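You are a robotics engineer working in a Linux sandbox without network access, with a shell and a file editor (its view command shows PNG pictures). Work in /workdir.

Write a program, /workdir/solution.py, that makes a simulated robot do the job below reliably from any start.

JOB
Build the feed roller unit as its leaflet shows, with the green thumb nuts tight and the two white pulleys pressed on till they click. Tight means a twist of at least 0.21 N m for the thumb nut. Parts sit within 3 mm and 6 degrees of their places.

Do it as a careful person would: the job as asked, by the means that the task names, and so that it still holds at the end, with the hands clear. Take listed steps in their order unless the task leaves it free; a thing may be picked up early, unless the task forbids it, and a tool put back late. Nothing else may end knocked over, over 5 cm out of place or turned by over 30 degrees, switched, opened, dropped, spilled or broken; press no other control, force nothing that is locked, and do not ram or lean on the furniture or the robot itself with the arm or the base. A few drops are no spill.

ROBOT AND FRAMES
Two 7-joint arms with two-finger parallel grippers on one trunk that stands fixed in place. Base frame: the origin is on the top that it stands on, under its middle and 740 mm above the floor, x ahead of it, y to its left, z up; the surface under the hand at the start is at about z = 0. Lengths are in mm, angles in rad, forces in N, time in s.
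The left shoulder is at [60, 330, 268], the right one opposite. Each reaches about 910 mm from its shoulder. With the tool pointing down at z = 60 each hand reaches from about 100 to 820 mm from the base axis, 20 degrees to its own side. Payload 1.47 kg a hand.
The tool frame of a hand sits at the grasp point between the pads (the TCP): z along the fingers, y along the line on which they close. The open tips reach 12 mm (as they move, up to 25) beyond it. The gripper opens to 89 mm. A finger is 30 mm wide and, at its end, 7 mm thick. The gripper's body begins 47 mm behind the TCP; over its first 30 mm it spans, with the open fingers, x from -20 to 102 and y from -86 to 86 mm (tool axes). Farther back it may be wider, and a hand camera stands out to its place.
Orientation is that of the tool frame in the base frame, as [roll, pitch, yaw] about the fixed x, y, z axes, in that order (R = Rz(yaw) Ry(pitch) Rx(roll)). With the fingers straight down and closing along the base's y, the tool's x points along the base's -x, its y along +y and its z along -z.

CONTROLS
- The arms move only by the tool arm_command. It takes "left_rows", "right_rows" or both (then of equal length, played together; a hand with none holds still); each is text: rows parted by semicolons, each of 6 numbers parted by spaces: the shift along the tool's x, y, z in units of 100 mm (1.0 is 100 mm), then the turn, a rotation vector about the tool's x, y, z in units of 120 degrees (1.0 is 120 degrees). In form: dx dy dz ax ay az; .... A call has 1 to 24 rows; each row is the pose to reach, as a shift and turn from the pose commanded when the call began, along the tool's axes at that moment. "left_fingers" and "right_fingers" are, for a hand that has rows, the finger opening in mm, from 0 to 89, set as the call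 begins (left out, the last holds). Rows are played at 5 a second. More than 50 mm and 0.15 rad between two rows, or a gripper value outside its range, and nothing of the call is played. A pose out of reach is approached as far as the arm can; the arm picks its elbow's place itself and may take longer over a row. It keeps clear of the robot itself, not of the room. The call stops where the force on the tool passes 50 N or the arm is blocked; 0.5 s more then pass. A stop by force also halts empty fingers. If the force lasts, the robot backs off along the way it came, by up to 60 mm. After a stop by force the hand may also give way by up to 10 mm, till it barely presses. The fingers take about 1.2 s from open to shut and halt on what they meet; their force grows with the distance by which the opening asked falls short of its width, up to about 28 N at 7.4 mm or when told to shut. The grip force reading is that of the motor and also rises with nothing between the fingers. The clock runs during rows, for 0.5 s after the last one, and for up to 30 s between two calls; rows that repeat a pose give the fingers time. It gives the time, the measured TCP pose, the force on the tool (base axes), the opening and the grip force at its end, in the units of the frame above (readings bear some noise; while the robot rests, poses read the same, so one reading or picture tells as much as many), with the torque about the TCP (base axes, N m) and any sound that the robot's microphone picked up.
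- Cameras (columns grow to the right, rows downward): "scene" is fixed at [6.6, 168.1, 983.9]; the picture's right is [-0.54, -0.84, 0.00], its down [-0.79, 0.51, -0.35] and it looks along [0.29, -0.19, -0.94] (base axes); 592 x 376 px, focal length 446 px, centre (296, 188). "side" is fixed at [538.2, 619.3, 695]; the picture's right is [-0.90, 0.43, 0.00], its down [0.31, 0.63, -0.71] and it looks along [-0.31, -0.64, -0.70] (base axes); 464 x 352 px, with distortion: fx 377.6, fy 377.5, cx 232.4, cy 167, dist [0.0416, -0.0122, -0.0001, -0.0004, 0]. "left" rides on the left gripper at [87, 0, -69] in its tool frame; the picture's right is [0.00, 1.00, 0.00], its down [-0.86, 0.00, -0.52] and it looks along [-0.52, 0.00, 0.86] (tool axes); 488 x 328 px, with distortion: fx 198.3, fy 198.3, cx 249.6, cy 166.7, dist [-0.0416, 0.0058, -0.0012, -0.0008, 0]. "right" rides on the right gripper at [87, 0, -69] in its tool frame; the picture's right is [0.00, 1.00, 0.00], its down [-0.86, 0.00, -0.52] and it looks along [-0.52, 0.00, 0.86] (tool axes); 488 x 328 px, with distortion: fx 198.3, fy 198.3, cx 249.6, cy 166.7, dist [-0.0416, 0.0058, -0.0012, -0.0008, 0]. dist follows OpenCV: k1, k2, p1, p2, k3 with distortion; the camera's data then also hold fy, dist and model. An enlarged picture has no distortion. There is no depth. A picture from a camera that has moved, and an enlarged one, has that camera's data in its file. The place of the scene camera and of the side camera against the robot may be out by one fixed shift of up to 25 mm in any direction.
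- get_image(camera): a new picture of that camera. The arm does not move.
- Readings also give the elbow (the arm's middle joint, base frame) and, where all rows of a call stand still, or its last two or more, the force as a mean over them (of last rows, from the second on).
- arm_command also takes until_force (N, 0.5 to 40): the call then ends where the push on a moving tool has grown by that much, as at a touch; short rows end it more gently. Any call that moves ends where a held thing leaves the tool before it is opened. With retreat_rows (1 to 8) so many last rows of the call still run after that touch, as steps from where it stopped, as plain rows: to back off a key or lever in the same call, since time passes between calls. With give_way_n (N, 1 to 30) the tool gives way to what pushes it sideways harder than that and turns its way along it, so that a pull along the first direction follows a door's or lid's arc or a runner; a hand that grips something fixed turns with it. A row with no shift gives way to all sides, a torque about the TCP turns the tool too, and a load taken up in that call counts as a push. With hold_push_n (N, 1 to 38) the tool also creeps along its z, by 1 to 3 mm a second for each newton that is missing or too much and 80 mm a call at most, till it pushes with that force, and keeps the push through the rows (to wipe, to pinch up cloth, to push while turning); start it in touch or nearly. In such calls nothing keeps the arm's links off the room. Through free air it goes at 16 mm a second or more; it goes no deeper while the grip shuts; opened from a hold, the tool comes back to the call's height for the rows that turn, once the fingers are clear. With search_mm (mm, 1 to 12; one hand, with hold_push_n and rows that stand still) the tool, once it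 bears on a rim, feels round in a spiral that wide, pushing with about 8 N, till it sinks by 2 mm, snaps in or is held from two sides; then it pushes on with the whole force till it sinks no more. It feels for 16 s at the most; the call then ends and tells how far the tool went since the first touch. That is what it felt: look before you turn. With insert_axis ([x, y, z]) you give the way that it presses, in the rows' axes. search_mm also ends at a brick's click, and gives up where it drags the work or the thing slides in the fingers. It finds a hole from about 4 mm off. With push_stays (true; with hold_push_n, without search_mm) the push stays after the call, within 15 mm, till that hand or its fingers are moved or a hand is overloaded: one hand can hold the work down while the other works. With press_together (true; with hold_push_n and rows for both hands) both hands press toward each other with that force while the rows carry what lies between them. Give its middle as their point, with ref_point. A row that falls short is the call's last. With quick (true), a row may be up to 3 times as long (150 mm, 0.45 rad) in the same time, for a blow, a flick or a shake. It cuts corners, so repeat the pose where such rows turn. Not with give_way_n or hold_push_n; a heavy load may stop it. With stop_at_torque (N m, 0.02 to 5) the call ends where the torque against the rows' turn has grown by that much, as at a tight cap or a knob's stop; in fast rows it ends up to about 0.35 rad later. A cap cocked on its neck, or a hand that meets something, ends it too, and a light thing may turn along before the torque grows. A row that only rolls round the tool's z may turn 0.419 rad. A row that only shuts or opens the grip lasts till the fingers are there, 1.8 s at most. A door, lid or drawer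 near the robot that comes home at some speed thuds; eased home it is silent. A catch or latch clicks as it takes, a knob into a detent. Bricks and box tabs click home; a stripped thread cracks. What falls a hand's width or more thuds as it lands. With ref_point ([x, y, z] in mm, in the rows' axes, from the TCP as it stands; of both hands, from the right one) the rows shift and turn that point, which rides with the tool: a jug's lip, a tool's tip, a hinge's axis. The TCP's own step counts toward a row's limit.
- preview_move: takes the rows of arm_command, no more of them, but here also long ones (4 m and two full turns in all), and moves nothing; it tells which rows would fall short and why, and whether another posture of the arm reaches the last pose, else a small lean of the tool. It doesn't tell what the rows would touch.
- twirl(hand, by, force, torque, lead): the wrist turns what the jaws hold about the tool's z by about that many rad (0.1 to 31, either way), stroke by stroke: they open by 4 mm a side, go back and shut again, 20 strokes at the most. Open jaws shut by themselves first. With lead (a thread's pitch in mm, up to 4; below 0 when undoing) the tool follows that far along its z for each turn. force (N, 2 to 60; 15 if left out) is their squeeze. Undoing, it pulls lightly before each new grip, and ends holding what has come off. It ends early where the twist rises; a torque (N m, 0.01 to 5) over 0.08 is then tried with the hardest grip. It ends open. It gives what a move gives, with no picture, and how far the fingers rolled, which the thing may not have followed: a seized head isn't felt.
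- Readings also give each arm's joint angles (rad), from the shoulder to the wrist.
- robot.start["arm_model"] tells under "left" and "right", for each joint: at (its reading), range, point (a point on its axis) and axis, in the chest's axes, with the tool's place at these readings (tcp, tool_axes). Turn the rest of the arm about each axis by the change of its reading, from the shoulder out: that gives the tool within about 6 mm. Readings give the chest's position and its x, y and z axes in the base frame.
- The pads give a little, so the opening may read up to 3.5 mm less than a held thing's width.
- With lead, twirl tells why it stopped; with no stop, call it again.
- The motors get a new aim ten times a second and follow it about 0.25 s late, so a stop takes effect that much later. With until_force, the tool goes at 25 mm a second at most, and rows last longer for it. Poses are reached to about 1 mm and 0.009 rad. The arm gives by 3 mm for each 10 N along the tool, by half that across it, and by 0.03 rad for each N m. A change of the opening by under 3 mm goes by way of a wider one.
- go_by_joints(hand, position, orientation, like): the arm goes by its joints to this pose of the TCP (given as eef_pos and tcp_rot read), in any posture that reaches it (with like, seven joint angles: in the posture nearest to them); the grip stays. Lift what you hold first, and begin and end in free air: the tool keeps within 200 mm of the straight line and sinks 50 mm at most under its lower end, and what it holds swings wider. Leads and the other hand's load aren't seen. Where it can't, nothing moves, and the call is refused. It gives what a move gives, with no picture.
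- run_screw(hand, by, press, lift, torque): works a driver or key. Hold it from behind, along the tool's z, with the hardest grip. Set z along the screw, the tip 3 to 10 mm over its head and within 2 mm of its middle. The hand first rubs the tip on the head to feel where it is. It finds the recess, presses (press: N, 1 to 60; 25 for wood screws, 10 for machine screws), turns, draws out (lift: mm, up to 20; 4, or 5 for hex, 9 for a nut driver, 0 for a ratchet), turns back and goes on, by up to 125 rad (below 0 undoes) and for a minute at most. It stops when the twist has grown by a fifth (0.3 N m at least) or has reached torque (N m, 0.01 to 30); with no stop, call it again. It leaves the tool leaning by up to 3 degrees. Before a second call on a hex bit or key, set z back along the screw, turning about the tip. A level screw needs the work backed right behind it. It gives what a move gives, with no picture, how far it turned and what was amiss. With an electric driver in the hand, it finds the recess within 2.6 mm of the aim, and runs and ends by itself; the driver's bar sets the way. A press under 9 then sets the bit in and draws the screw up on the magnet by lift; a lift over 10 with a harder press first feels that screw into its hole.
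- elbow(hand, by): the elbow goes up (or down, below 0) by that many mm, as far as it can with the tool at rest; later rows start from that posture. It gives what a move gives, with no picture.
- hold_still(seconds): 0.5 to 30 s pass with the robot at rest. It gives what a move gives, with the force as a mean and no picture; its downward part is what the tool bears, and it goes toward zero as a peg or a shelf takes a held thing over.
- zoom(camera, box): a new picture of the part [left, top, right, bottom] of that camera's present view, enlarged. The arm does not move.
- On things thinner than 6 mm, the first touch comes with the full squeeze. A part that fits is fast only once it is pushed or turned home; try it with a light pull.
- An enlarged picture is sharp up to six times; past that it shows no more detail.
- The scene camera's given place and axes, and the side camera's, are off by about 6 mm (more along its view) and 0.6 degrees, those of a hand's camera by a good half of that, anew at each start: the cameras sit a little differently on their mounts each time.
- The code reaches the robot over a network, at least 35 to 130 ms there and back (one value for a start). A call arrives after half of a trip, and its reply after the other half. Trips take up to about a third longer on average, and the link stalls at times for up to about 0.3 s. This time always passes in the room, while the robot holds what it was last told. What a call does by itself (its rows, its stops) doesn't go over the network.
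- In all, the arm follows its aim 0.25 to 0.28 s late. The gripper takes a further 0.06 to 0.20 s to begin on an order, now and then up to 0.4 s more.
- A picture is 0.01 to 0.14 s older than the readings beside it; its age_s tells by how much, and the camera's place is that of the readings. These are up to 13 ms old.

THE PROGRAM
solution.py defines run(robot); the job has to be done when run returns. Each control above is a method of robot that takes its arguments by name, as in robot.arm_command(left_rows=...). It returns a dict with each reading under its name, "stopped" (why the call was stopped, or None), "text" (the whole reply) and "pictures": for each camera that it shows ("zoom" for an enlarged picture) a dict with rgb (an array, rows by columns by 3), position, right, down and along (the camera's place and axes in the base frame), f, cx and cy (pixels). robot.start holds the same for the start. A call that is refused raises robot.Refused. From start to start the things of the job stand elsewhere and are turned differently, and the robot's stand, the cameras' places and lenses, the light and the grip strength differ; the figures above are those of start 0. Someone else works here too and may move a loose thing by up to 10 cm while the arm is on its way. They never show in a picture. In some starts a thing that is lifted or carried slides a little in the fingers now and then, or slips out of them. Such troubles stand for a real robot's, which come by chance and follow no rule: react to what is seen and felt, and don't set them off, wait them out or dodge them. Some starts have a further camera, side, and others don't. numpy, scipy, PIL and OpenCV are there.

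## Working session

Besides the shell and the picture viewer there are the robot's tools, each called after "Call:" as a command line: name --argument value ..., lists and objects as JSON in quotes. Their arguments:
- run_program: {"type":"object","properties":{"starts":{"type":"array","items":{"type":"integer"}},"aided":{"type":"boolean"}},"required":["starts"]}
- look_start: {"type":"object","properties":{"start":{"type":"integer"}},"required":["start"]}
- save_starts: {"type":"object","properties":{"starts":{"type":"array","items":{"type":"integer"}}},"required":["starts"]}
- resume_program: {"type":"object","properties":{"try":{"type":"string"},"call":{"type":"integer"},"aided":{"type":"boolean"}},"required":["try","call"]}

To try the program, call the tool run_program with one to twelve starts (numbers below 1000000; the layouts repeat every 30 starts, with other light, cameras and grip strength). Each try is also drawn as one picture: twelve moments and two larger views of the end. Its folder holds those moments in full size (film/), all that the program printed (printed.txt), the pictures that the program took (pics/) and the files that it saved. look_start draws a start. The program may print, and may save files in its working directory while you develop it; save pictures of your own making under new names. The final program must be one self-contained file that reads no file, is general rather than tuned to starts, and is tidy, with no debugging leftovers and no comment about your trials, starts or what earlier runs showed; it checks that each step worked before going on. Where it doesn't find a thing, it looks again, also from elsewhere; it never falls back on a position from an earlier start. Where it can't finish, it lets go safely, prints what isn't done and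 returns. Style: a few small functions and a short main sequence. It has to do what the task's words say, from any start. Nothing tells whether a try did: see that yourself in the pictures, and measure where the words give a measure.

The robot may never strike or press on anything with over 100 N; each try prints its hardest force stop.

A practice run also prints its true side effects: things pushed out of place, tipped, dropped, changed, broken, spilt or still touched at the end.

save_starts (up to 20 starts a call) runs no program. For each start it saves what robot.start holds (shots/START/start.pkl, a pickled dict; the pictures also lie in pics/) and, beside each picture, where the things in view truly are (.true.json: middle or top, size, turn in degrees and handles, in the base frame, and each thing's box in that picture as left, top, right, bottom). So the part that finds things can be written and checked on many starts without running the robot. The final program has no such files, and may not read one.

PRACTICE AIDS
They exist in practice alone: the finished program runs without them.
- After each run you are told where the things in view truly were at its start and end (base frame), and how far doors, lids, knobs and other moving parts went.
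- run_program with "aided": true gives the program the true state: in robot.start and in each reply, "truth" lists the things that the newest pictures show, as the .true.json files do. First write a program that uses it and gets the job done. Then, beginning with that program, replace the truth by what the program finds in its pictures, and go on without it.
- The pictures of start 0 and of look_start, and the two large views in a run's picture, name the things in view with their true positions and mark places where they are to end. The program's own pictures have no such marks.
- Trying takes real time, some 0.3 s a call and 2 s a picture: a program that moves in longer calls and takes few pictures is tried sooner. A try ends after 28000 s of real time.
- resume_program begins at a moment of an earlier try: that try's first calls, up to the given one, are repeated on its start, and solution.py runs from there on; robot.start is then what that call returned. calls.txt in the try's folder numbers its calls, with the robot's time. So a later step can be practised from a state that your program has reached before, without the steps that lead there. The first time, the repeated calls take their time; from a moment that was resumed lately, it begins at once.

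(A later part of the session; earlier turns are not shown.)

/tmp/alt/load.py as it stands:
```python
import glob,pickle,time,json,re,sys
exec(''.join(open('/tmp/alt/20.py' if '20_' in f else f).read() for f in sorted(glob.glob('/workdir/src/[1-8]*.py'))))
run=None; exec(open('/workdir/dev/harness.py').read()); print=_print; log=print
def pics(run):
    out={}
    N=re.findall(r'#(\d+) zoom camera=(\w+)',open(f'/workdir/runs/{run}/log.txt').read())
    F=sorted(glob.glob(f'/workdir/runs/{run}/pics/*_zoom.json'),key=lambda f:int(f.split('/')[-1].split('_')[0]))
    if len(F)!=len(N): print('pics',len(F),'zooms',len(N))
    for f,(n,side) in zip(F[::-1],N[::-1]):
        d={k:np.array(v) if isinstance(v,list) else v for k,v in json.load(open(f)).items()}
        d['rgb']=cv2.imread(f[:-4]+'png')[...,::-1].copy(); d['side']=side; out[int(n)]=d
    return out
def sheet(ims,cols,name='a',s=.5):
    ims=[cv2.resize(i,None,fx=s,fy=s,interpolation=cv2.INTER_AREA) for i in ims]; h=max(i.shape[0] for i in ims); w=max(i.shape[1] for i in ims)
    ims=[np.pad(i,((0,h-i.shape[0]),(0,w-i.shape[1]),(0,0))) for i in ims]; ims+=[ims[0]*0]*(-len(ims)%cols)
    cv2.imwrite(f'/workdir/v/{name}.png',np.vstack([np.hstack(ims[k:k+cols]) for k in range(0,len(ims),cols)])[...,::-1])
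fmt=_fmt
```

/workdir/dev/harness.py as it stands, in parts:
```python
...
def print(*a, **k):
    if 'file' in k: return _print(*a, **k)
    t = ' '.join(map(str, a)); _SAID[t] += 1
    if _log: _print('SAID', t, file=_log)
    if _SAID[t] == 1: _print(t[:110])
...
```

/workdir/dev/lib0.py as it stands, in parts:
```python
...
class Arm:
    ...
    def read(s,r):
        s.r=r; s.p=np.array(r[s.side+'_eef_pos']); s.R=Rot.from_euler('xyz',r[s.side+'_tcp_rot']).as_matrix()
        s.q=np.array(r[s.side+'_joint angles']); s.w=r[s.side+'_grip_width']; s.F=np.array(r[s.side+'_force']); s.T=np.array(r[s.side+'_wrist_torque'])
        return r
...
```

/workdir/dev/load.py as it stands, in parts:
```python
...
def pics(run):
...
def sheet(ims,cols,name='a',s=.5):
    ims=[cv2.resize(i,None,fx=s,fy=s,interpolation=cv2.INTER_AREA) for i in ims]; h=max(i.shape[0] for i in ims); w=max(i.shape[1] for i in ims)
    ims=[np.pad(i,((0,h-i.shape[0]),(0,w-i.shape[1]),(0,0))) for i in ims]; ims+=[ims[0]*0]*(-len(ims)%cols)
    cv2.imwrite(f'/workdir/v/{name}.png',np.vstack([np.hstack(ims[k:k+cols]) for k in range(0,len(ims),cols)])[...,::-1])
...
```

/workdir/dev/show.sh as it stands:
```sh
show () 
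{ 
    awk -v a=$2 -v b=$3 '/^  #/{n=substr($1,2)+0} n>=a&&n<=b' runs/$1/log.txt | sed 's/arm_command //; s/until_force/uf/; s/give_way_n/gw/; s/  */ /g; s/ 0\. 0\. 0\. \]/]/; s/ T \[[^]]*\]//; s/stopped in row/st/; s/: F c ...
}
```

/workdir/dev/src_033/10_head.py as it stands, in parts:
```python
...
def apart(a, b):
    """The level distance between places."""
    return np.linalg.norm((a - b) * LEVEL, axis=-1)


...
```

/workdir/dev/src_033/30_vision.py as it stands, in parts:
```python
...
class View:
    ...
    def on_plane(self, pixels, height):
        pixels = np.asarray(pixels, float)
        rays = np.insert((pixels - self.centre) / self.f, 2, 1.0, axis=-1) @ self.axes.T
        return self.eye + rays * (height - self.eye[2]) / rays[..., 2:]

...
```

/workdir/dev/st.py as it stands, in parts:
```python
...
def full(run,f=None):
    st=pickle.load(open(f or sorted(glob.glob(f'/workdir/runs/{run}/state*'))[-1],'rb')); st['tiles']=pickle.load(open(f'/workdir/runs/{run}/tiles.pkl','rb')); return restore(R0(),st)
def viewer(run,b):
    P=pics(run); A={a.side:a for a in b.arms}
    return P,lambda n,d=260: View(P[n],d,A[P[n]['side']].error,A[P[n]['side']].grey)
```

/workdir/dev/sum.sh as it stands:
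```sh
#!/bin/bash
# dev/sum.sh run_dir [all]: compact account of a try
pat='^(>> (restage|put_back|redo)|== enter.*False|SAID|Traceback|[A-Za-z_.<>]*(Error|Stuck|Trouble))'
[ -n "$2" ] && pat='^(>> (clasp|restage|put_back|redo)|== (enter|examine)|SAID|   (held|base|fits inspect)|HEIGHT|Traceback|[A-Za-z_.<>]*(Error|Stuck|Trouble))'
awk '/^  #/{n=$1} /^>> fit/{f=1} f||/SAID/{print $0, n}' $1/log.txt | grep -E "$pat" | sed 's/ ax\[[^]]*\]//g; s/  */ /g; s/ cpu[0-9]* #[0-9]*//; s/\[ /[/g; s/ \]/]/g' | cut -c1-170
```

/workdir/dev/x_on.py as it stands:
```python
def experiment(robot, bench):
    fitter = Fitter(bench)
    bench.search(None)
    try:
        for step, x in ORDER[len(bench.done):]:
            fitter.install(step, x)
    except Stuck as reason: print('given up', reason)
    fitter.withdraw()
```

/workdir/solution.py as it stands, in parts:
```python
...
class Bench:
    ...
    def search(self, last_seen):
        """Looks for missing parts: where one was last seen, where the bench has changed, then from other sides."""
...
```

```bash
cd /workdir; grep -B4 -m2 "slipped out" runs/031_start70/log.txt | cut -c1-260; grep -m3 "base" runs/031_start70/log.txt | cut -c1-200; cat xb.sh; cat rb.sh; cat src/30_vision*
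```

```text
  #374 arm_command left_rows=1:[0. 0. 0. 0. 0. 0.] left_fingers=0.0 -> t692 p [302.3, -132.9, 53.2] F [0.8, 0.1, -0.4] T [0.01, -0.03, -0.02] w 18.0 27.3  
   fits clasp sleeve [ 302.1 -131.6   21.9] t0/-81 s0.96
== clasp -> None cpu0 #374
  #375 arm_command left_rows=4:[  0.    -0.02 -25.     0.     0.     0.  ] -> t694 p [302.8, -131.8, 78.8] F [-0.1, 0.3, 0.2] T [0.02, -0.02, -0.03] w 2.3 1.5  
!! fit the short sleeve slipped out of the fingers
SAID the short sleeve slipped out of the fingers
   base plate [262.  111.8   7.2] t0/0 s0.68 shift 0.3
   base plate [261.9 111.4   7.2] t0/0 s0.67 shift 0.1
   base plate [261.9 111.6   7.2] t0/0 s0.62 shift 0.1
#!/bin/bash
# experiment build: xb.sh dev/x1.py
cd /workdir; { for f in src/[1-8]* "$@" dev/harness.py; do cat $f; echo; done; } > solution.py; python3 -m py_compile solution.py
#!/bin/bash
# resume build: rb.sh runs/017_start2 CALL [experiment.py]   (default experiment: carry on with the job)
cd /workdir; python3 - "$1" "$2" <<'P'
import sys, base64, pickle, os
d, n = sys.argv[1], int(sys.argv[2])
st = pickle.load(open('%s/state%04d.pkl' % (d, n), 'rb'))
if os.path.exists(d + '/tiles.pkl'): st['tiles'] = pickle.load(open(d + '/tiles.pkl', 'rb'))
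open('dev/_state.py', 'w').write('_STATE = %r\n_CALL = %d\n' % (base64.b64encode(pickle.dumps(st)).decode(), n))
P
./xb.sh dev/_state.py ${3:-dev/x_on.py}
# ------------------------------------------------------------------ vision

def edge_tensor(image):
    """The colour gradient's products xx, xy and yy at each pixel."""
    image = cv2.GaussianBlur(image, (0, 0), 0.7)
    gx, gy = (cv2.Sobel(image, cv2.CV_32F, *order) / 8 for order in ((1, 0), (0, 1)))
    return np.dstack([(gx * gx).sum(2), (gx * gy).sum(2), (gy * gy).sum(2)])


def ridges(tensor):
    """A vector at each pixel: about 1 long on any clear edge, at twice the angle of its normal."""
    xx, xy, yy = np.moveaxis(tensor, 2, 0)
    return np.dstack([xx - yy, 2 * xy]) / (cv2.dilate(xx + yy, np.ones((3, 3))) + 0.05)[..., None]


def camera_pose(picture):
    return Pose(np.array(picture["position"]), np.array([picture[name] for name in ("right", "down", "along")]).T)


class View:
    """An enlarged picture with its camera's place and the edges that it shows."""

    def __init__(self, picture, distance, error, grey):
        self.rgb, self.f, self.grey = picture["rgb"], picture["f"], grey
        self.centre = np.array([picture["cx"], picture["cy"]]) - 0.5
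        self.told = camera_pose(picture)
        self.correct(error)
        image = np.sqrt(self.rgb.astype(np.float32))
        self.tensor = edge_tensor(image)
        self.scale = min(1.0, distance / self.f / 0.7)
        self.field = ridges(edge_tensor(cv2.resize(image, None, fx=self.scale, fy=self.scale,
                                                   interpolation=cv2.INTER_AREA)))
        self.news = np.zeros(self.rgb.shape[:2], np.float32)

    def correct(self, error):
        self.eye, self.axes = self.told @ Pose(error[:3], spin(error[3:]))

    def project(self, points):
        local = (points - self.eye) @ self.axes
        return self.centre + self.f * local[..., :2] / local[..., 2:]

    def on_plane(self, pixels, height):
        pixels = np.asarray(pixels, float)
        rays = np.insert((pixels - self.centre) / self.f, 2, 1.0, axis=-1) @ self.axes.T
        return self.eye + rays * (height - self.eye[2]) / rays[..., 2:]

    def shows(self, points, margin=2):
        pixels = self.project(points)
        return ((pixels > margin) & (pixels < np.array(self.rgb.shape[1::-1]) - 1 - margin)).all(-1)

    def sample(self, image, points):
        pixels = self.project(points).astype(np.float32)
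        return cv2.remap(image, pixels[..., 0], pixels[..., 1], cv2.INTER_CUBIC)

    def trace(self, shape, pose):
        """A shape's visible edge points, the way across each in space, and its normal in the picture."""
        points, tangents = shape.outline(pose.R.T @ (self.eye - pose.p))
        points, tangents = pose.carry(points), tangents @ pose.R.T
        along = unit(self.project(points + 0.1 * tangents) - self.project(points))
        return points, unit(np.cross(points - self.eye, tangents)), along[:, 1] - 1j * along[:, 0]

    def forget(self, earlier, spared):
        """Blanks the edges that earlier views show too, other than in the spared area, and notes where others crowd."""
        points = self.on_plane(grid(*map(np.arange, self.rgb.shape[:2]))[:, ::-1], 10.0).reshape(self.rgb.shape)
        before = np.zeros(self.rgb.shape[:2], np.float32)
        for view in sorted(earlier, key=lambda view: -apart(view.eye, self.eye)):
            before = np.where(view.shows(points), view.sample(view.tensor[..., ::2].sum(2), points), before)
        new = cv2.dilate(before, np.ones((7, 7))) < 0.2 * self.tensor[..., ::2].sum(2)
        self.news = cv2.GaussianBlur(np.float32(new & (self.tensor[..., ::2].sum(2) > 0.08)), (0, 0), 6)
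        self.field *= cv2.resize(np.float32(new | (spared.offsets(points)[0] <= 0)), self.field.shape[1::-1])[..., None]

    def agreement(self, shape, pose, shifts):
        """For each shift of the shape, how much of its outline lies on edges (0 to 1)."""
        points, _, normal = self.trace(shape, pose)
        pixels = ((self.project(points) + 0.5) * self.scale).astype(int)
        steps = np.rint((self.project(pose.p + shifts) - self.project(pose.p)) * self.scale).astype(int)
        inner, outer = pixels - pixels.min(0), steps - steps.min(0)
        size = inner.max(0) + outer.max(0) + 1
        if size.max() > 1500:
            return np.zeros(len(shifts))
        template = np.zeros((inner[:, 1].max() + 1, inner[:, 0].max() + 1, 2), np.float32)
        np.add.at(template, (inner[:, 1], inner[:, 0]), np.c_[(normal ** 2).real, (normal ** 2).imag] / len(points))
        window = cv2.warpAffine(self.field, np.c_[np.eye(2), -pixels.min(0) - steps.min(0)], size.tolist(),
                                flags=cv2.INTER_NEAREST)
        return cv2.matchTemplate(window, template, cv2.TM_CCORR)[outer[:, 1], outer[:, 0]]

    def nearest_edges(self, shape, pose, reach):
        """Outline points, the way across each, how far along it the picture's edge lies, and a weight."""
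        points, across, normal = self.trace(shape, pose)
        offsets = np.linspace(-reach, reach, 25)
        tensor = self.sample(self.tensor, points[:, None] + offsets[:, None] * across[:, None])
        weights = np.c_[normal.real ** 2, 2 * normal.real * normal.imag, normal.imag ** 2]
        strength = np.sqrt(np.einsum("pok,pk->po", tensor, weights).clip(0))
        peaks = np.zeros_like(strength)
        peaks[:, 1:-1] = strength[:, 1:-1] * (strength[:, 1:-1] >= np.maximum(strength[:, :-2], strength[:, 2:]))
        best = (np.sqrt(peaks) * np.exp(-(offsets / reach) ** 2)).argmax(1)
        weight = np.minimum(peaks[np.arange(len(points)), best] / 0.25, 1) * self.shows(points)
        return points, across, offsets[best], weight

    def colour(self, points):
        """The colour at a grid of points, balanced so that the bench is grey and glare white."""
        return np.clip(self.sample(self.rgb, points) / self.grey, 0, 255 / self.grey.max())

    def tint(self, points):
        red, green, blue = np.moveaxis(np.log(self.colour(points) + 4), -1, 0)
        return np.stack([red - green, green - blue, (red + green + blue) / 3], -1)

    def likeness(self, shape, pose):
        """How well the colours at that pose suit the part (0 to 1)."""
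        if isinstance(shape, Plate):
            face = grid(spread(shape.size[0] / 2, 9), spread(shape.size[1] / 2, 9), [shape.length / 2])
            return min(1.0, 2 * suits(self.tint(pose.carry(face)[None]), shape).mean())
        tint = self.tint(pose.carry(shape.skin)[None])[0]
        around = np.median(self.tint(circle(shape.radius + 9, pose.p, 24)[None, :, :3])[0, :, 2])
        low, high = SHADES.get(shape, (-9, 9))
        return min(1.0, 2 * np.mean(suits(tint, shape) & (low < tint[:, 2] - around) & (tint[:, 2] - around < high)))


def suits(tint, shape):
    low, high = TINTS[shape]
    return ((tint[..., :2] > low) & (tint[..., :2] < high)).all(-1)


def bench_colour(views):
    """The prevailing colour in a camera's pictures."""
    pixels = np.vstack([view.rgb[::8, ::8].reshape(-1, 3) for view in views]) + 4.0
    return np.median(pixels / pixels[:, 1:2], axis=0)


Fit = namedtuple("Fit", "shape pose score")


def scan(views, shape, poses, shifts):
    """Each pose at its best shift, the best first."""
    fits = []
    for pose in poses:
        scores = np.mean([view.agreement(shape, pose, shifts) for view in views], axis=0)
        fits.append(Fit(shape, pose.moved(shifts[scores.argmax()]), scores.max()))
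    return sorted(fits, key=lambda fit: -fit.score)


def refine(views, shape, pose, give, axes=np.eye(3), reaches=(2.0, 1.5, 1.0, 0.8, 0.6, 0.6)):
    """Draws the outline onto the edges; give is how far it may shift along and turn about the axes."""
    freedom, total = np.kron(np.eye(2), axes) * give, np.zeros(6)
    for reach in reaches:
        found = [view.nearest_edges(shape, pose, reach) for view in views]
        points, across, offset, weight = (np.concatenate(column) for column in zip(*found))
        slope, step = np.c_[across, np.cross(points - pose.p, across)] @ freedom, np.zeros(6)
        for _ in range(4):
            weighted = slope.T * weight / (1 + ((offset - slope @ step) / (0.35 * reach)) ** 2)
            step = np.linalg.solve(weighted @ slope + np.eye(6), weighted @ offset - total)
        total, twist = total + step, freedom @ step
        pose = Pose(pose.p + twist[:3], spin(twist[3:]) @ pose.R)
    return Fit(shape, pose, np.mean(weight * np.exp(-((offset - slope @ step) / 0.35) ** 2)))


def resting(shape, place, support, tilts, turns):
    """Poses of a part on a support at that height, at each tilt and so many azimuths."""
    poses = []
    for tilt in tilts:
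        half = shape.reversible and tilt == 90
        for k in range(1 if tilt % 180 == 0 else turns // 2 if half else turns):
            R = leaning(2 * np.pi * k / turns, tilt * DEG)
            poses.append(Pose(np.array([place[0], place[1], support + shape.depth(R)]), R))
    return poses


def calibrate(views, base):
    """The camera's error on its mount and the base plate's fit, from several views of the plate."""
    sightings = []
    for view in views:
        rough = scan([view], BASE, [base], grid(spread(14, 1.0), spread(14, 1.0), [0.0]))[0].pose
        seen = refine([view], BASE, rough, (5, 5, 5, 0.02, 0.02, 0.05), reaches=(3, 3, 2, 1.5, 1, 1)).pose
        points, across, offset, weight = view.nearest_edges(BASE, seen, 0.8)
        pixels = view.project(points + offset[:, None] * across)
        sightings.append((seen.inverse().carry(points), pixels, unit(view.project(points + across) - pixels), weight))

    def placed(x):
        return Pose(base.p + x[6:9], spin(Z * x[9]) @ base.R)

    def misfit(x):
        gaps = [x[:6] / (30, 30, 30, 0.1, 0.1, 0.1)]
        for view, (points, pixels, normal, weight) in zip(views, sightings):
            view.correct(x[:6])
            gaps.append(((view.project(placed(x).carry(points)) - pixels) * normal).sum(1) * weight)
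        return np.concatenate(gaps)

    x = np.zeros(10)
    for scale in (3.0, 0.5):
        x = least_squares(misfit, x, loss="cauchy", f_scale=scale, x_scale="jac").x
    for view in views:
        view.correct(x[:6])
    return x[:6], refine(views, BASE, placed(x), np.zeros(6), reaches=(0.8,))
```

```bash
cd /workdir; python3 - <<'E'
import glob,re,os
import numpy as np
from collections import Counter
C=Counter(); tries=0
for d in sorted(glob.glob('runs/0[1-3]*_start*')):
    L=d+'/log.txt'
    if not os.path.exists(L): continue
    src=open(d+'/solution.py').read()
    if 'injected' in src or '_STATE =' in src: continue
    tries+=1
    lines=open(L).read().split('\n'); base=None; last=None; prev=None
    for l in lines:
        m=re.match(r'\s+base plate \[(.*?)\]',l)
        if m: base=np.array(m.group(1).split(),float)
        if l.startswith('  #'):
            m=re.search(r'p \[(.*?)\]',l)
            if m: prev=last; last=(l.split()[0],l.split()[1],np.array(m.group(1).split(','),float))
        if l.startswith('SAID') and 'slipped' in l and base is not None:
            r=last[2]-base; q=prev[2]-base
            kind='lift25' if abs(r[:2]-q[:2]).max()<5 and 20<r[2]-q[2]<30 else 'rise' if abs(r[:2]-q[:2]).max()<8 and r[2]>q[2] else last[1]
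            C[kind]+=1
            if kind!='lift25': print(d[5:],l[9:20],last[0],kind,q.round(),r.round())
print(tries,C)
E
```

```text
020_start0 long pillar #526 go_by_joints [ 121. -253.  268.] [  1. -68. 271.]
020_start0 thumb nut s #591 rise [120.  -8.  53.] [122.  -6.  55.]
020_start21 feed roller #370 rise [188. -54.  54.] [190. -54. 217.]
020_start21 long pillar #649 go_by_joints [ 110. -293.  273.] [  2.  64. 272.]
020_start8 bronze bush #852 arm_command [  62. -285.   50.] [  61. -285.   50.]
020_start8 bronze bush #976 rise [121.  39.  46.] [122.  41.  48.]
020_start8 bronze bush #996 go_by_joints [134.  10. 158.] [120.  39. 158.]
020_start8 bronze bush #1015 rise [117.  49.  45.] [118.  49. 174.]
021_start13 bronze bush #223 go_by_joints [ 77. 329. 219.] [ 41.  62. 255.]
021_start13 thumb nut s #629 rise [-139.  122.   50.] [-137.  122.  215.]
021_start13 thumb nut s #934 go_by_joints [ 140. -137.  426.] [ 139. -137.  425.]
021_start14 long pillar #514 arm_command [ -1. -66. 202.] [ -0. -66. 143.]
021_start14 thumb nut s #587 rise [-74. -55. 213.] [-71. -56. 214.]
021_start8 bronze bush #663 rise [-164.  213.   54.] [-163.  214.  213.]
021_start8 bronze bush #912 rise [127.  66.  45.] [126.  65. 199.]
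023_start16 roller shaf #681 arm_command [  0.  17. 267.] [  0.  17. 267.]
023_start16 roller shaf #761 arm_command [-66. 172. 223.] [-66. 172. 223.]
023_start17 bronze bush #375 go_by_joints [ -5. -30. 236.] [ 24. -38. 241.]
023_start17 bronze bush #548 go_by_joints [ 25. -38. 241.] [-148.  101.  209.]
023_start17 roller shaf #831 arm_command [  0.  18. 267.] [  0.  18. 267.]
023_start17 roller shaf #851 arm_command [ 50. -73. 277.] [ 50. -73. 277.]
023_start18 roller shaf #330 arm_command [ 67.  73. 267.] [ 67.  73. 267.]
023_start19 roller shaf #328 arm_command [  0.  18. 266.] [  0.  18. 266.]
023_start20 roller shaf #318 arm_command [ 60. -64. 265.] [ 60. -64. 265.]
023_start26 roller shaf #310 arm_command [  1.  17. 267.] [  0.  17. 267.]
023_start26 roller shaf #329 arm_command [120. 142. 215.] [120. 142. 215.]
025_start32 roller shaf #608 rise [ -3. -60. 120.] [ -4. -66. 207.]
025_start47 short sleev #443 go_by_joints [ 14. 237. 225.] [ 35. 129. 240.]
025_start52 bronze bush #660 rise [ 80. 325.  54.] [ 80. 325. 204.]
025_start52 pulley slip #844 rise [-40. 203.  55.] [-38. 203. 196.]
031_start61 top plate s #625 rise [119.  -1.  43.] [119.   1. 206.]
031_start61 top plate s #659 rise [125.   2.  44.] [127.   4. 132.]
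031_start67 bronze bush #437 go_by_joints [-36. -27. 221.] [ 36. -26. 221.]
031_start70 thumb nut s #678 rise [-114.  314.   53.] [-114.  315.   72.]
031_start72 top plate s #565 rise [92. -1. 44.] [ 92.   1. 207.]
031_start74 bronze bush #241 go_by_joints [167.  29. 207.] [ 42. -12. 208.]
031_start74 bronze bush #724 rise [-75. 139.  55.] [-74. 139. 207.]
031_start85 feed roller #526 arm_command [-127. -200.  221.] [-128. -198.  110.]
031_start86 bronze bush #275 go_by_joints [182. -59. 206.] [  4. -20. 206.]
031_start86 top plate s #664 go_by_joints [118.  -1. 209.] [  0.   1. 209.]
95 Counter({'rise': 16, 'go_by_joints': 12, 'arm_command': 12, 'lift25': 5})
```

```bash
cd /workdir; cat dev/load.py; cat dev/harness.py; cat dev/x_on.py; for s in 103 95 61 93; do ls runs/036_start$s | grep state | tail -3 | tr '\n' ' '; grep -n "not on the unit" runs/036_start$s/log.txt | tail -1; dev/sum.sh runs/036_start$s | tail -4 | head -2; ls runs/036_start$s/pics | wc -l;  ls runs/036_start$s/pics | tail -2; done
```

```text
import glob,pickle,time,json,re,sys
exec(''.join(open(f).read() for f in sorted(glob.glob('/workdir/src/[1-8]*.py'))))
run=None; exec(open('/workdir/dev/harness.py').read()); print=_print; log=print
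def pics(run):
    out={}
    N=re.findall(r'#(\d+) zoom camera=(\w+)',open(f'/workdir/runs/{run}/log.txt').read())
    F=sorted(glob.glob(f'/workdir/runs/{run}/pics/*_zoom.json'),key=lambda f:int(f.split('/')[-1].split('_')[0]))
    if len(F)!=len(N): print('pics',len(F),'zooms',len(N))
    for f,(n,side) in zip(F[::-1],N[::-1]):
        d={k:np.array(v) if isinstance(v,list) else v for k,v in json.load(open(f)).items()}
        d['rgb']=cv2.imread(f[:-4]+'png')[...,::-1].copy(); d['side']=side; out[int(n)]=d
    return out
def sheet(ims,cols,name='a',s=.5):
    ims=[cv2.resize(i,None,fx=s,fy=s,interpolation=cv2.INTER_AREA) for i in ims]; h=max(i.shape[0] for i in ims); w=max(i.shape[1] for i in ims)
    ims=[np.pad(i,((0,h-i.shape[0]),(0,w-i.shape[1]),(0,0))) for i in ims]; ims+=[ims[0]*0]*(-len(ims)%cols)
    cv2.imwrite(f'/workdir/v/{name}.png',np.vstack([np.hstack(ims[k:k+cols]) for k in range(0,len(ims),cols)])[...,::-1])
fmt=_fmt

# ======================= development harness (not part of the final program)
import pickle as _pk, time as _tm, traceback as _tb
np.set_printoptions(precision=2, suppress=True, linewidth=220)
_log = None; CAP = 5200
def log(*a):
    print(*a, file=_log, flush=True)
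class _Proxy:
    def __init__(s, robot):
        s._r = robot; s.start = robot.start; s.Refused = robot.Refused; s.n = 0; s.t0 = _tm.time(); s.clock = robot.start['clock']
    def __getattr__(s, name):
        f = getattr(s._r, name)
        def call(**k):
            s.n += 1
            if _tm.time() - s.t0 > CAP: raise RuntimeError('time cap')
            a = {q: (v if not q.endswith('_rows') else '%d:%s' % (v.count(';') + 1, np.array(v.split(';')[-1].split(), float) * [100, 100, 100, 120, 120, 120])) for q, v in k.items() if q != 'like'}
            a = {q: (np.array(v) if isinstance(v, list) else round(v, 2) if isinstance(v, float) else v) for q, v in a.items()}
            head = '  #%d %s %s' % (s.n, name, ' '.join('%s=%s' % kv for kv in a.items()))
            try: r = f(**k)
            except s._r.Refused as e:
                log(head, 'REFUSED', str(e)[:200]); raise
            side = k.get('hand') or ('left' if 'left_rows' in k else 'right')
            if side + '_eef_pos' in r and name != 'preview_move':
                s.clock = r.get('clock', s.clock)
                extra = {q: v for q, v in r.items() if q not in s.start and q not in ('truth','stops so far') and 'joints allow' not in q and 'mean force' not in q}
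                log(head, '->', 't%.0f' % s.clock, 'p', r[side + '_eef_pos'], 'F', r[side + '_force'], 'T', r[side + '_wrist_torque'], 'w', r[side + '_grip_width'], r[side + '_finger_force'], (r['stopped'] or '').replace('the force on the tool','F').replace(' (left hand)','').replace(' (right hand)','')[:110], extra or '')
            elif name == 'preview_move': log(head, '->', r['text'][:200].replace('\n', ' '))
            else: log(head)
            return r
        return call
def draw(view, items, name=None):
    im = np.ascontiguousarray(cv2.resize(view.rgb, None, fx=2, fy=2, interpolation=cv2.INTER_CUBIC))
    for shape, pose in items:
        for u, v in view.project(view.trace(shape, pose)[0]):
            if abs(u) < 1e4 and abs(v) < 1e4: cv2.circle(im, (int(round((2 * u + .5) * 8)), int(round((2 * v + .5) * 8))), 10, (255, 0, 255), -1, cv2.LINE_AA, 3)
    if name: cv2.imwrite(name + '.jpg', im[..., ::-1])
    return im
def _fmt(x):
    if isinstance(x, Fit): return 'None' if x.shape is None else '%s %s t%.0f/%.0f s%.2f' % (getattr(x.shape, 'name', 'frame').split()[-1], x.pose.p.round(1), tilt_of(x.pose.axis) / DEG, bearing(x.pose.axis) / DEG, x.score)
    if isinstance(x, Grip): return 'grip %.1f %s pitch %d tool %s tilt %.0f yaw %.0f held %s' % (x.cost, x.arm.side, x.pitch, x.tool.p.round(1), tilt_of(-x.tool.axis) / DEG, bearing(x.tool.R[:, 0]) / DEG, x.held.p.round(1))
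    if isinstance(x, Pose): return '%s ax%s' % (x.p.round(1), (x.axis / DEG).round(1))
    if isinstance(x, Step): return x.shape.name
    if isinstance(x, (Round, Plate)): return x.name
    if isinstance(x, Arm): return x.side
    if isinstance(x, (float, np.floating)): return '%.2f' % x
    if isinstance(x, list): return '[%s]' % ' | '.join(_fmt(y) for y in x[:30] if not isinstance(y, View))
    return str(x)[:60]
def _wrap(cls, name, pre=False):
    f = getattr(cls, name)
    def g(self, *a, **k):
        if pre: log('>>', name, *map(_fmt, a))
        t = _tm.process_time()
        try: r = f(self, *a, **k)
        except Trouble as e:
            log('!!', name, e); raise
        log('==', name, *([] if pre else map(_fmt, a)), '->', _fmt(r), 'cpu%.0f' % (_tm.process_time() - t), '#%d' % ROBOT.n); return r
    setattr(cls, name, g)
_refine = refine; _LAST = []
def refine(views, shape, pose, *a, **k):
    f = _refine(views, shape, pose, *a, **k); _LAST.append((views, f)); del _LAST[:-400]; return f
def _snap(cls, name, pick):
    f = getattr(cls, name)
    def g(self, *a, **k):
        del _LAST[:]
        try: return f(self, *a, **k)
        finally:
            if _LAST:
                views, fit = pick(_LAST); log('   fits', name, _fmt(fit) if name != 'in_hand' else _fmt([_LAST[0][1], fit]))
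                cv2.imwrite('%04d_%s.jpg' % (ROBOT.n, name), cv2.resize(np.hstack([draw(v, [(fit.shape, fit.pose)])[:, 160:816] for v in views]), None, fx=.6, fy=.6, interpolation=cv2.INTER_AREA)[..., ::-1])
    setattr(cls, name, g)
def _state(b):
    return dict(fixtures=[tuple(x) for x in b.fixtures], base=tuple(b.base), active=b.active and b.active.side, ndone=len(b.done), loose=[(f.shape.name, tuple(f.pose), f.score) for f in b.loose],
                arms=[(a.error, a.grey, a.base and tuple(a.base), tuple(a.mount), {k: a.lens[k] for k in ('f', 'cx', 'cy', 'dist')}) for a in b.arms], aims=[tuple(a.aim) for a in b.arms])
def restore(robot, st):
    robot.start = dict(robot.start); robot.start['pictures'] = {k: dict(a[4], position=[0, 0, 0], right=X, down=Y, along=Z) for k, a in zip(('left', 'right'), st['arms'])}
    b = Bench(robot); shapes = {s.name: s for s in KIT}
    for k, (arm, a) in enumerate(zip(b.arms, st['arms'])):
        arm.error, arm.grey, arm.base, arm.mount = a[0], a[1], a[2] and Pose(*a[2]), Pose(*a[3])
        if 'aims' in st and np.linalg.norm(st['aims'][k][0] - arm.pose.p) < 7: arm.aim = Pose(*st['aims'][k])
    b.fixtures = [Block(*x) for x in st['fixtures']]; b.base = Pose(*st['base']); b.active = {a.side: a for a in b.arms}.get(st['active'])
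    b.loose = [Fit(shapes[n], Pose(*p), s) for n, p, s in st['loose']]; b.done = ORDER[:st['ndone'] if 'ndone' in st else len(st['fitted'])]
    b.tiles = [View(dict(rgb=cv2.imdecode(np.frombuffer(j, np.uint8), 1), f=f, cx=c[0] + .5, cy=c[1] + .5, position=e, right=A[:, 0], down=A[:, 1], along=A[:, 2]), 500, np.zeros(6), g) for j, f, c, e, A, g in st.get('tiles', ())]
    if 'fitted' in st: b.fixtures = [x for x in b.fixtures if x.top != STUD_TOP and tuple(x.half)[:2] != (90, 40)]
    return b
BENCH = []
def _hooks():
    bi = Bench.__init__
    Bench.__init__ = lambda self, r: (bi(self, r), BENCH.append(self))[0]
    for n in ('clasp', 'in_hand'): _snap(Fitter, n, lambda L: max(L, key=lambda x: x[1].score))
    _snap(Bench, 'inspect', lambda L: max([x for x in L if x[0] is L[-1][0]], key=lambda x: x[1].score))
    _snap(Bench, 'examine', lambda L: max([x for x in L if x[0] is L[-1][0]], key=lambda x: x[1].score))
    for n in ('examine', 'hints_in'): _wrap(Bench, n)
    for n in ('search', 'calibrate'): _wrap(Bench, n, True)
    for n in ('direct_grip', 'enter'): _wrap(Fitter, n)
    for n in ('clasp', 'restage', 'fit', 'put_back', 'redo'): _wrap(Fitter, n, True)
    f = Fitter.fit
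    def g(self, *a):
        if not self.bench.done: _pk.dump([(cv2.imencode('.jpg', v.rgb, [1, 92])[1].tobytes(), v.f, v.centre, v.eye, v.axes, v.grey) for v in self.bench.tiles], open('tiles.pkl', 'wb'))
        _pk.dump(_state(self.bench), open('state%04d.pkl' % ROBOT.n, 'wb')); return f(self, *a)
    Fitter.fit = g
    tr = Bench.track
    def tk(self, arm, views):
        n = len(_LAST); r = tr(self, arm, views); log('   base', _fmt(best(x[1] for x in _LAST[-2:])), 'shift %.1f' % r); return r
    Bench.track = tk
    ins = Bench.inspect
    def ik(self, arm, step, x, enough):
        r = ins(self, arm, step, x, enough)
        if r: log('HEIGHT', step.shape.name, r.pose.p - seat_on(arm.base, step, x).p)
        return r
    Bench.inspect = ik
    h = Fitter.in_hand
    def k(self, arm):
        old = arm.load.held; h(self, arm); new = arm.load.held
        log('   held', old.p, '->', new.p - old.p, turn_between(old.R, new.R) / DEG)
    Fitter.in_hand = k
_print = print; _SAID = Counter()
def print(*a, **k):
    if 'file' in k: return _print(*a, **k)
    t = ' '.join(map(str, a)); _SAID[t] += 1
    if _log: _print('SAID', t, file=_log)
    if _SAID[t] == 1: _print(t[:110])
_run = run
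def run(robot):
    global _log, ROBOT
    _log = open('log.txt', 'w'); ROBOT = _Proxy(robot); t = _tm.time(); _hooks()
    try:
        if '_STATE' in globals():
            import base64; ROBOT.n = _CALL; experiment(ROBOT, restore(ROBOT, _pk.loads(base64.b64decode(_STATE))))
        else: _run(ROBOT)
    except Exception:
        log(_tb.format_exc()); print(_tb.format_exc().strip().split('\n')[-1][:200])
    print('done', len(BENCH[-1].done) if BENCH else 0, 'calls', ROBOT.n, 'clock', ROBOT.clock, 'real %.0f' % (_tm.time() - t), 'cpu %.0f' % _tm.process_time())
    if '_PRACTICE' in globals(): raise RuntimeError('practice build, not for delivery')
def experiment(robot, bench):
    fitter = Fitter(bench)
    bench.search(None)
    try:
        for step, x in ORDER[len(bench.done):]:
            fitter.install(step, x)
    except Stuck as reason: print('given up', reason)
    fitter.withdraw()
state0712.pkl state0736.pkl state0847.pkl 1124:SAID the thumb nut is not on the unit
SAID the thumb nut slipped out of the fingers #748
SAID the thumb nut is not on the unit #768
638
998_zoom.json
998_zoom.png
state2081.pkl state2210.pkl state2240.pkl 2820:SAID the thumb nut is not on the unit
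SAID the thumb nut slipped out of the fingers #2093
SAID the thumb nut is not on the unit #2113
1876
999_zoom.json
999_zoom.png
state1012.pkl state1038.pkl state1184.pkl 1532:SAID the thumb nut is not on the unit
SAID the thumb nut slipped out of the fingers #1050
SAID the thumb nut is not on the unit #1076
838
989_zoom.json
989_zoom.png
state1033.pkl state1083.pkl state1234.pkl 1591:SAID the thumb nut is not on the unit
SAID the thumb nut slipped out of the fingers #1095
SAID the thumb nut is not on the unit #1115
946
994_zoom.json
994_zoom.png
```

```bash
cd /workdir/dev; python3 - <<'E'
from st import *
ims=[]
for s,(a,b) in {103:(748,768),95:(2093,2113),61:(1050,1076),93:(1095,1115)}.items():
    P=pics(f'036_start{s}'); N=[n for n in sorted(P) if a<n<=b][1::2]; print(s,N,P[N[0]]['rgb'].shape)
    ims+=[P[n]['rgb'][:,80:408] for n in N]
sheet(ims,6,s=.75)
E
```

```text
103 [753, 756, 759, 762, 765, 768] (327, 488, 3)
95 [2098, 2101, 2104, 2107, 2110, 2113] (327, 488, 3)
61 [1057, 1060, 1067, 1070, 1073, 1076] (327, 488, 3)
93 [1100, 1103, 1106, 1109, 1112, 1115] (327, 488, 3)
```

View /workdir/v/a.png

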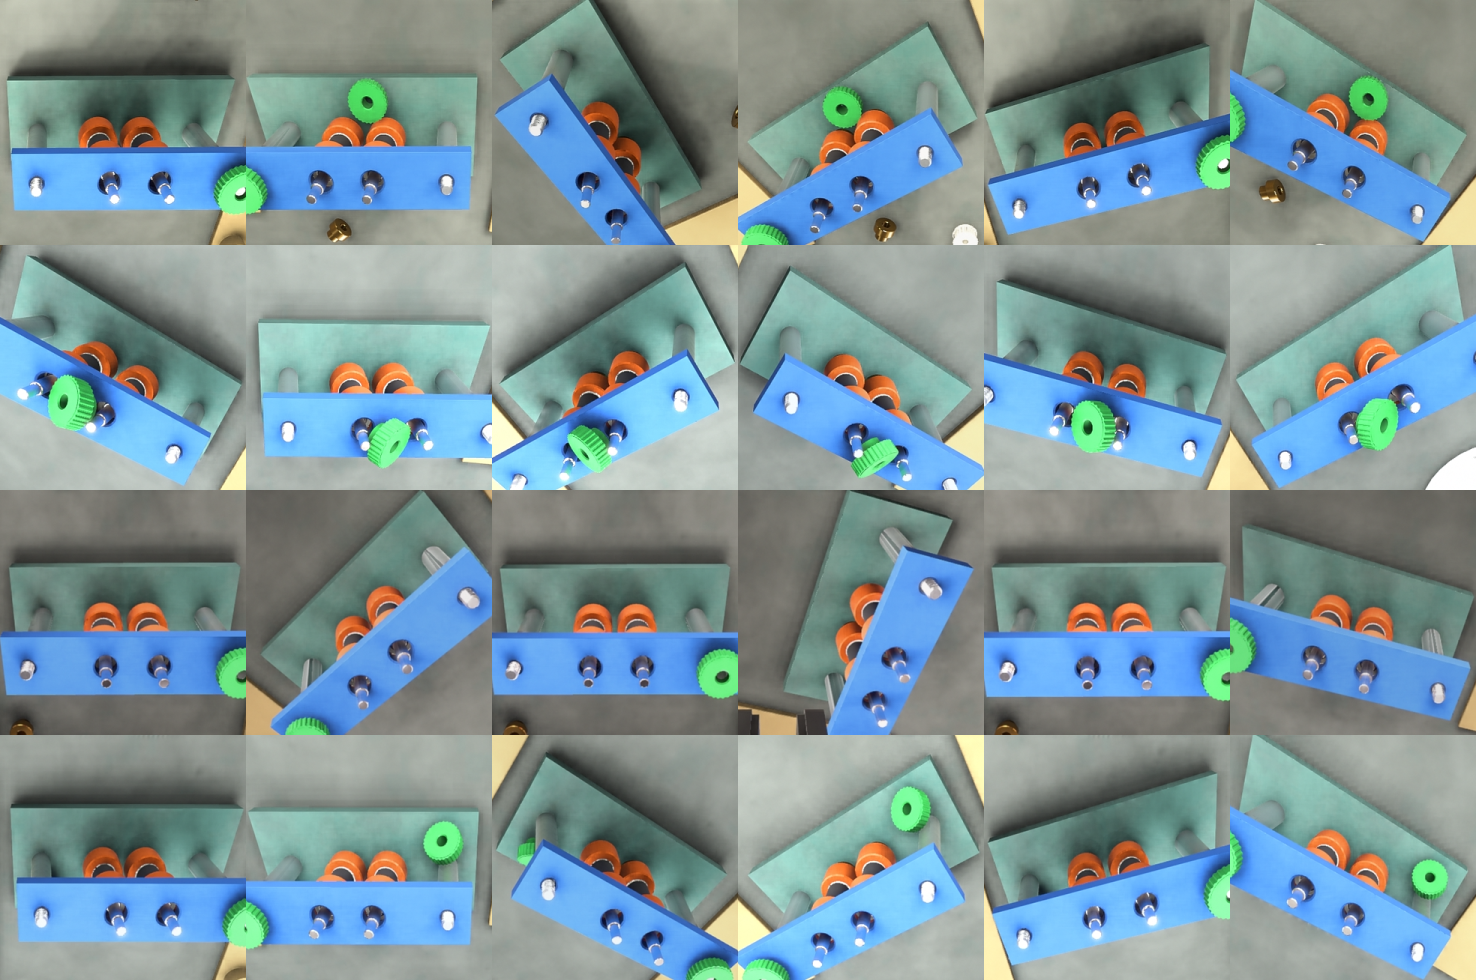

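```bash
cd /workdir; . dev/show.sh; show 036_start61 1046 1053 | cut -c1-200; grep -c thud runs/036_start61/log.txt; grep thud runs/036_start61/log.txt | tail -2 | sed 's/.*w [0-9]/w/' | cut -c1-200; cd dev; python3 - <<'E'
from st import *
b=full('036_start61'); P,V=viewer('036_start61',b)
print(b.base.p)
seen=[]
for n in sorted(P):
    if n>1076:
        v=V(n,500); r,g,bl=np.moveaxis(np.log(v.rgb/v.grey+4),2,0)
        m=cv2.morphologyEx(np.uint8((r-g<-.4)&(g-bl>.3)&(g>3.5)),cv2.MORPH_OPEN,np.ones((3,3)))
        k,_,s,c=cv2.connectedComponentsWithStats(m)
        for j in range(1,k):
            p=v.on_plane(c[j],10.); q=v.on_plane(c[j],125.)
            if s[j,4]>20 and apart(q,np.array([262,-124,0]))>20 and all(apart(p,o)>30 for o in seen): seen.append(p); print(n,p.round(),s[j,4])
E
```

```text
 #1046 left_rows=4:[ 0. 0.01 -25.] -> t1981 p [140.4, -90.1, 57.4] F [-1.3, 0.1, -0.7] w 29.6 27.7 
 #1047 left_rows=6:[ 0. 0.03 -163.21] -> t1983 p [140.1, -89.6, 220.9] F [1.3, 0.0, -0.7] w 29.6 27.6 
 #1048 left_rows=4:[ 0.24 -96.09 -0.02] -> t1984 p [197.5, -168.2, 219.5] F [-0.3, -0.2, 0.3] w 29.6 27.9 
SAID injected drop thumb nut 0.59 [ 197. -168. 220.]
 #1049 left_rows=3:[ 0.06 -25.22 -0.01] left_fingers=41.6 -> t1986 p [207.1, -182.1, 220.1] F [-1.3, -0.2, -0.6] w 42.2 0.1 {'left hand out of reach, approached as far as
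 #1050 left_rows=1:[0. 0. 0. 0. 0. 0.] left_fingers=0.0 -> t1987 p [207.0, -182.1, 220.2] F [-0.6, 0.0, 0.2] w 0.1 22.9 
SAID the thumb nut slipped out of the fingers
 #1051 left_rows=1:[0. 0. 0. 0. 0. 0.] left_fingers=9.1 -> t1988 p [207.0, -182.1, 220.2] F [0.2, 0.5, 1.3] w 9.9 0.0 
 #1052 left_rows=4:[ 0. -0.02 -30.] -> t1990 p [207.1, -182.1, 245.6] F [0.2, -0.3, -1.0] w 9.9 0.0 {'left hand out of reach, approached as far as the arm can': 'row 4 (r
 #1053 go_by_joints hand=left position=[ 226.8 -212.23 282.02] orientation=[-3.14 0. -2.62] REFUSED it found no way there; nothing moved
3
w0.9 0.1  {'heard': 'thud'}
w: the arm would meet the other arm; short by 8.0 mm and 0.0 rad)', 'heard': 'thud'}
[ 260.24 -189.84    7.03]
1090 [-266. -152.   10.] 390
1096 [-139. -455.   10.] 230
1098 [ 552. -138.   10.] 68
1101 [ 552. -171.   10.] 26
1104 [ 518. -381.   10.] 240
1104 [ 647. -300.   10.] 188
1104 [ 520. -265.   10.] 185
1128 [ 44. -27.  10.] 61
1130 [ 543. -220.   10.] 29
1136 [ 648. -346.   10.] 198
1136 [ 619. -327.   10.] 26
1136 [ 627. -275.   10.] 24
1160 [-130. -406.   10.] 240
1244 [ -97. -407.   10.] 40
```

```bash
cd /workdir/dev; python3 - <<'E'
from st import *
P=pics('036_start61')
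sheet([P[n]['rgb'] for n in (1090,1096,1128,1244)],2,s=1)
E
```

```text
(no output)
```

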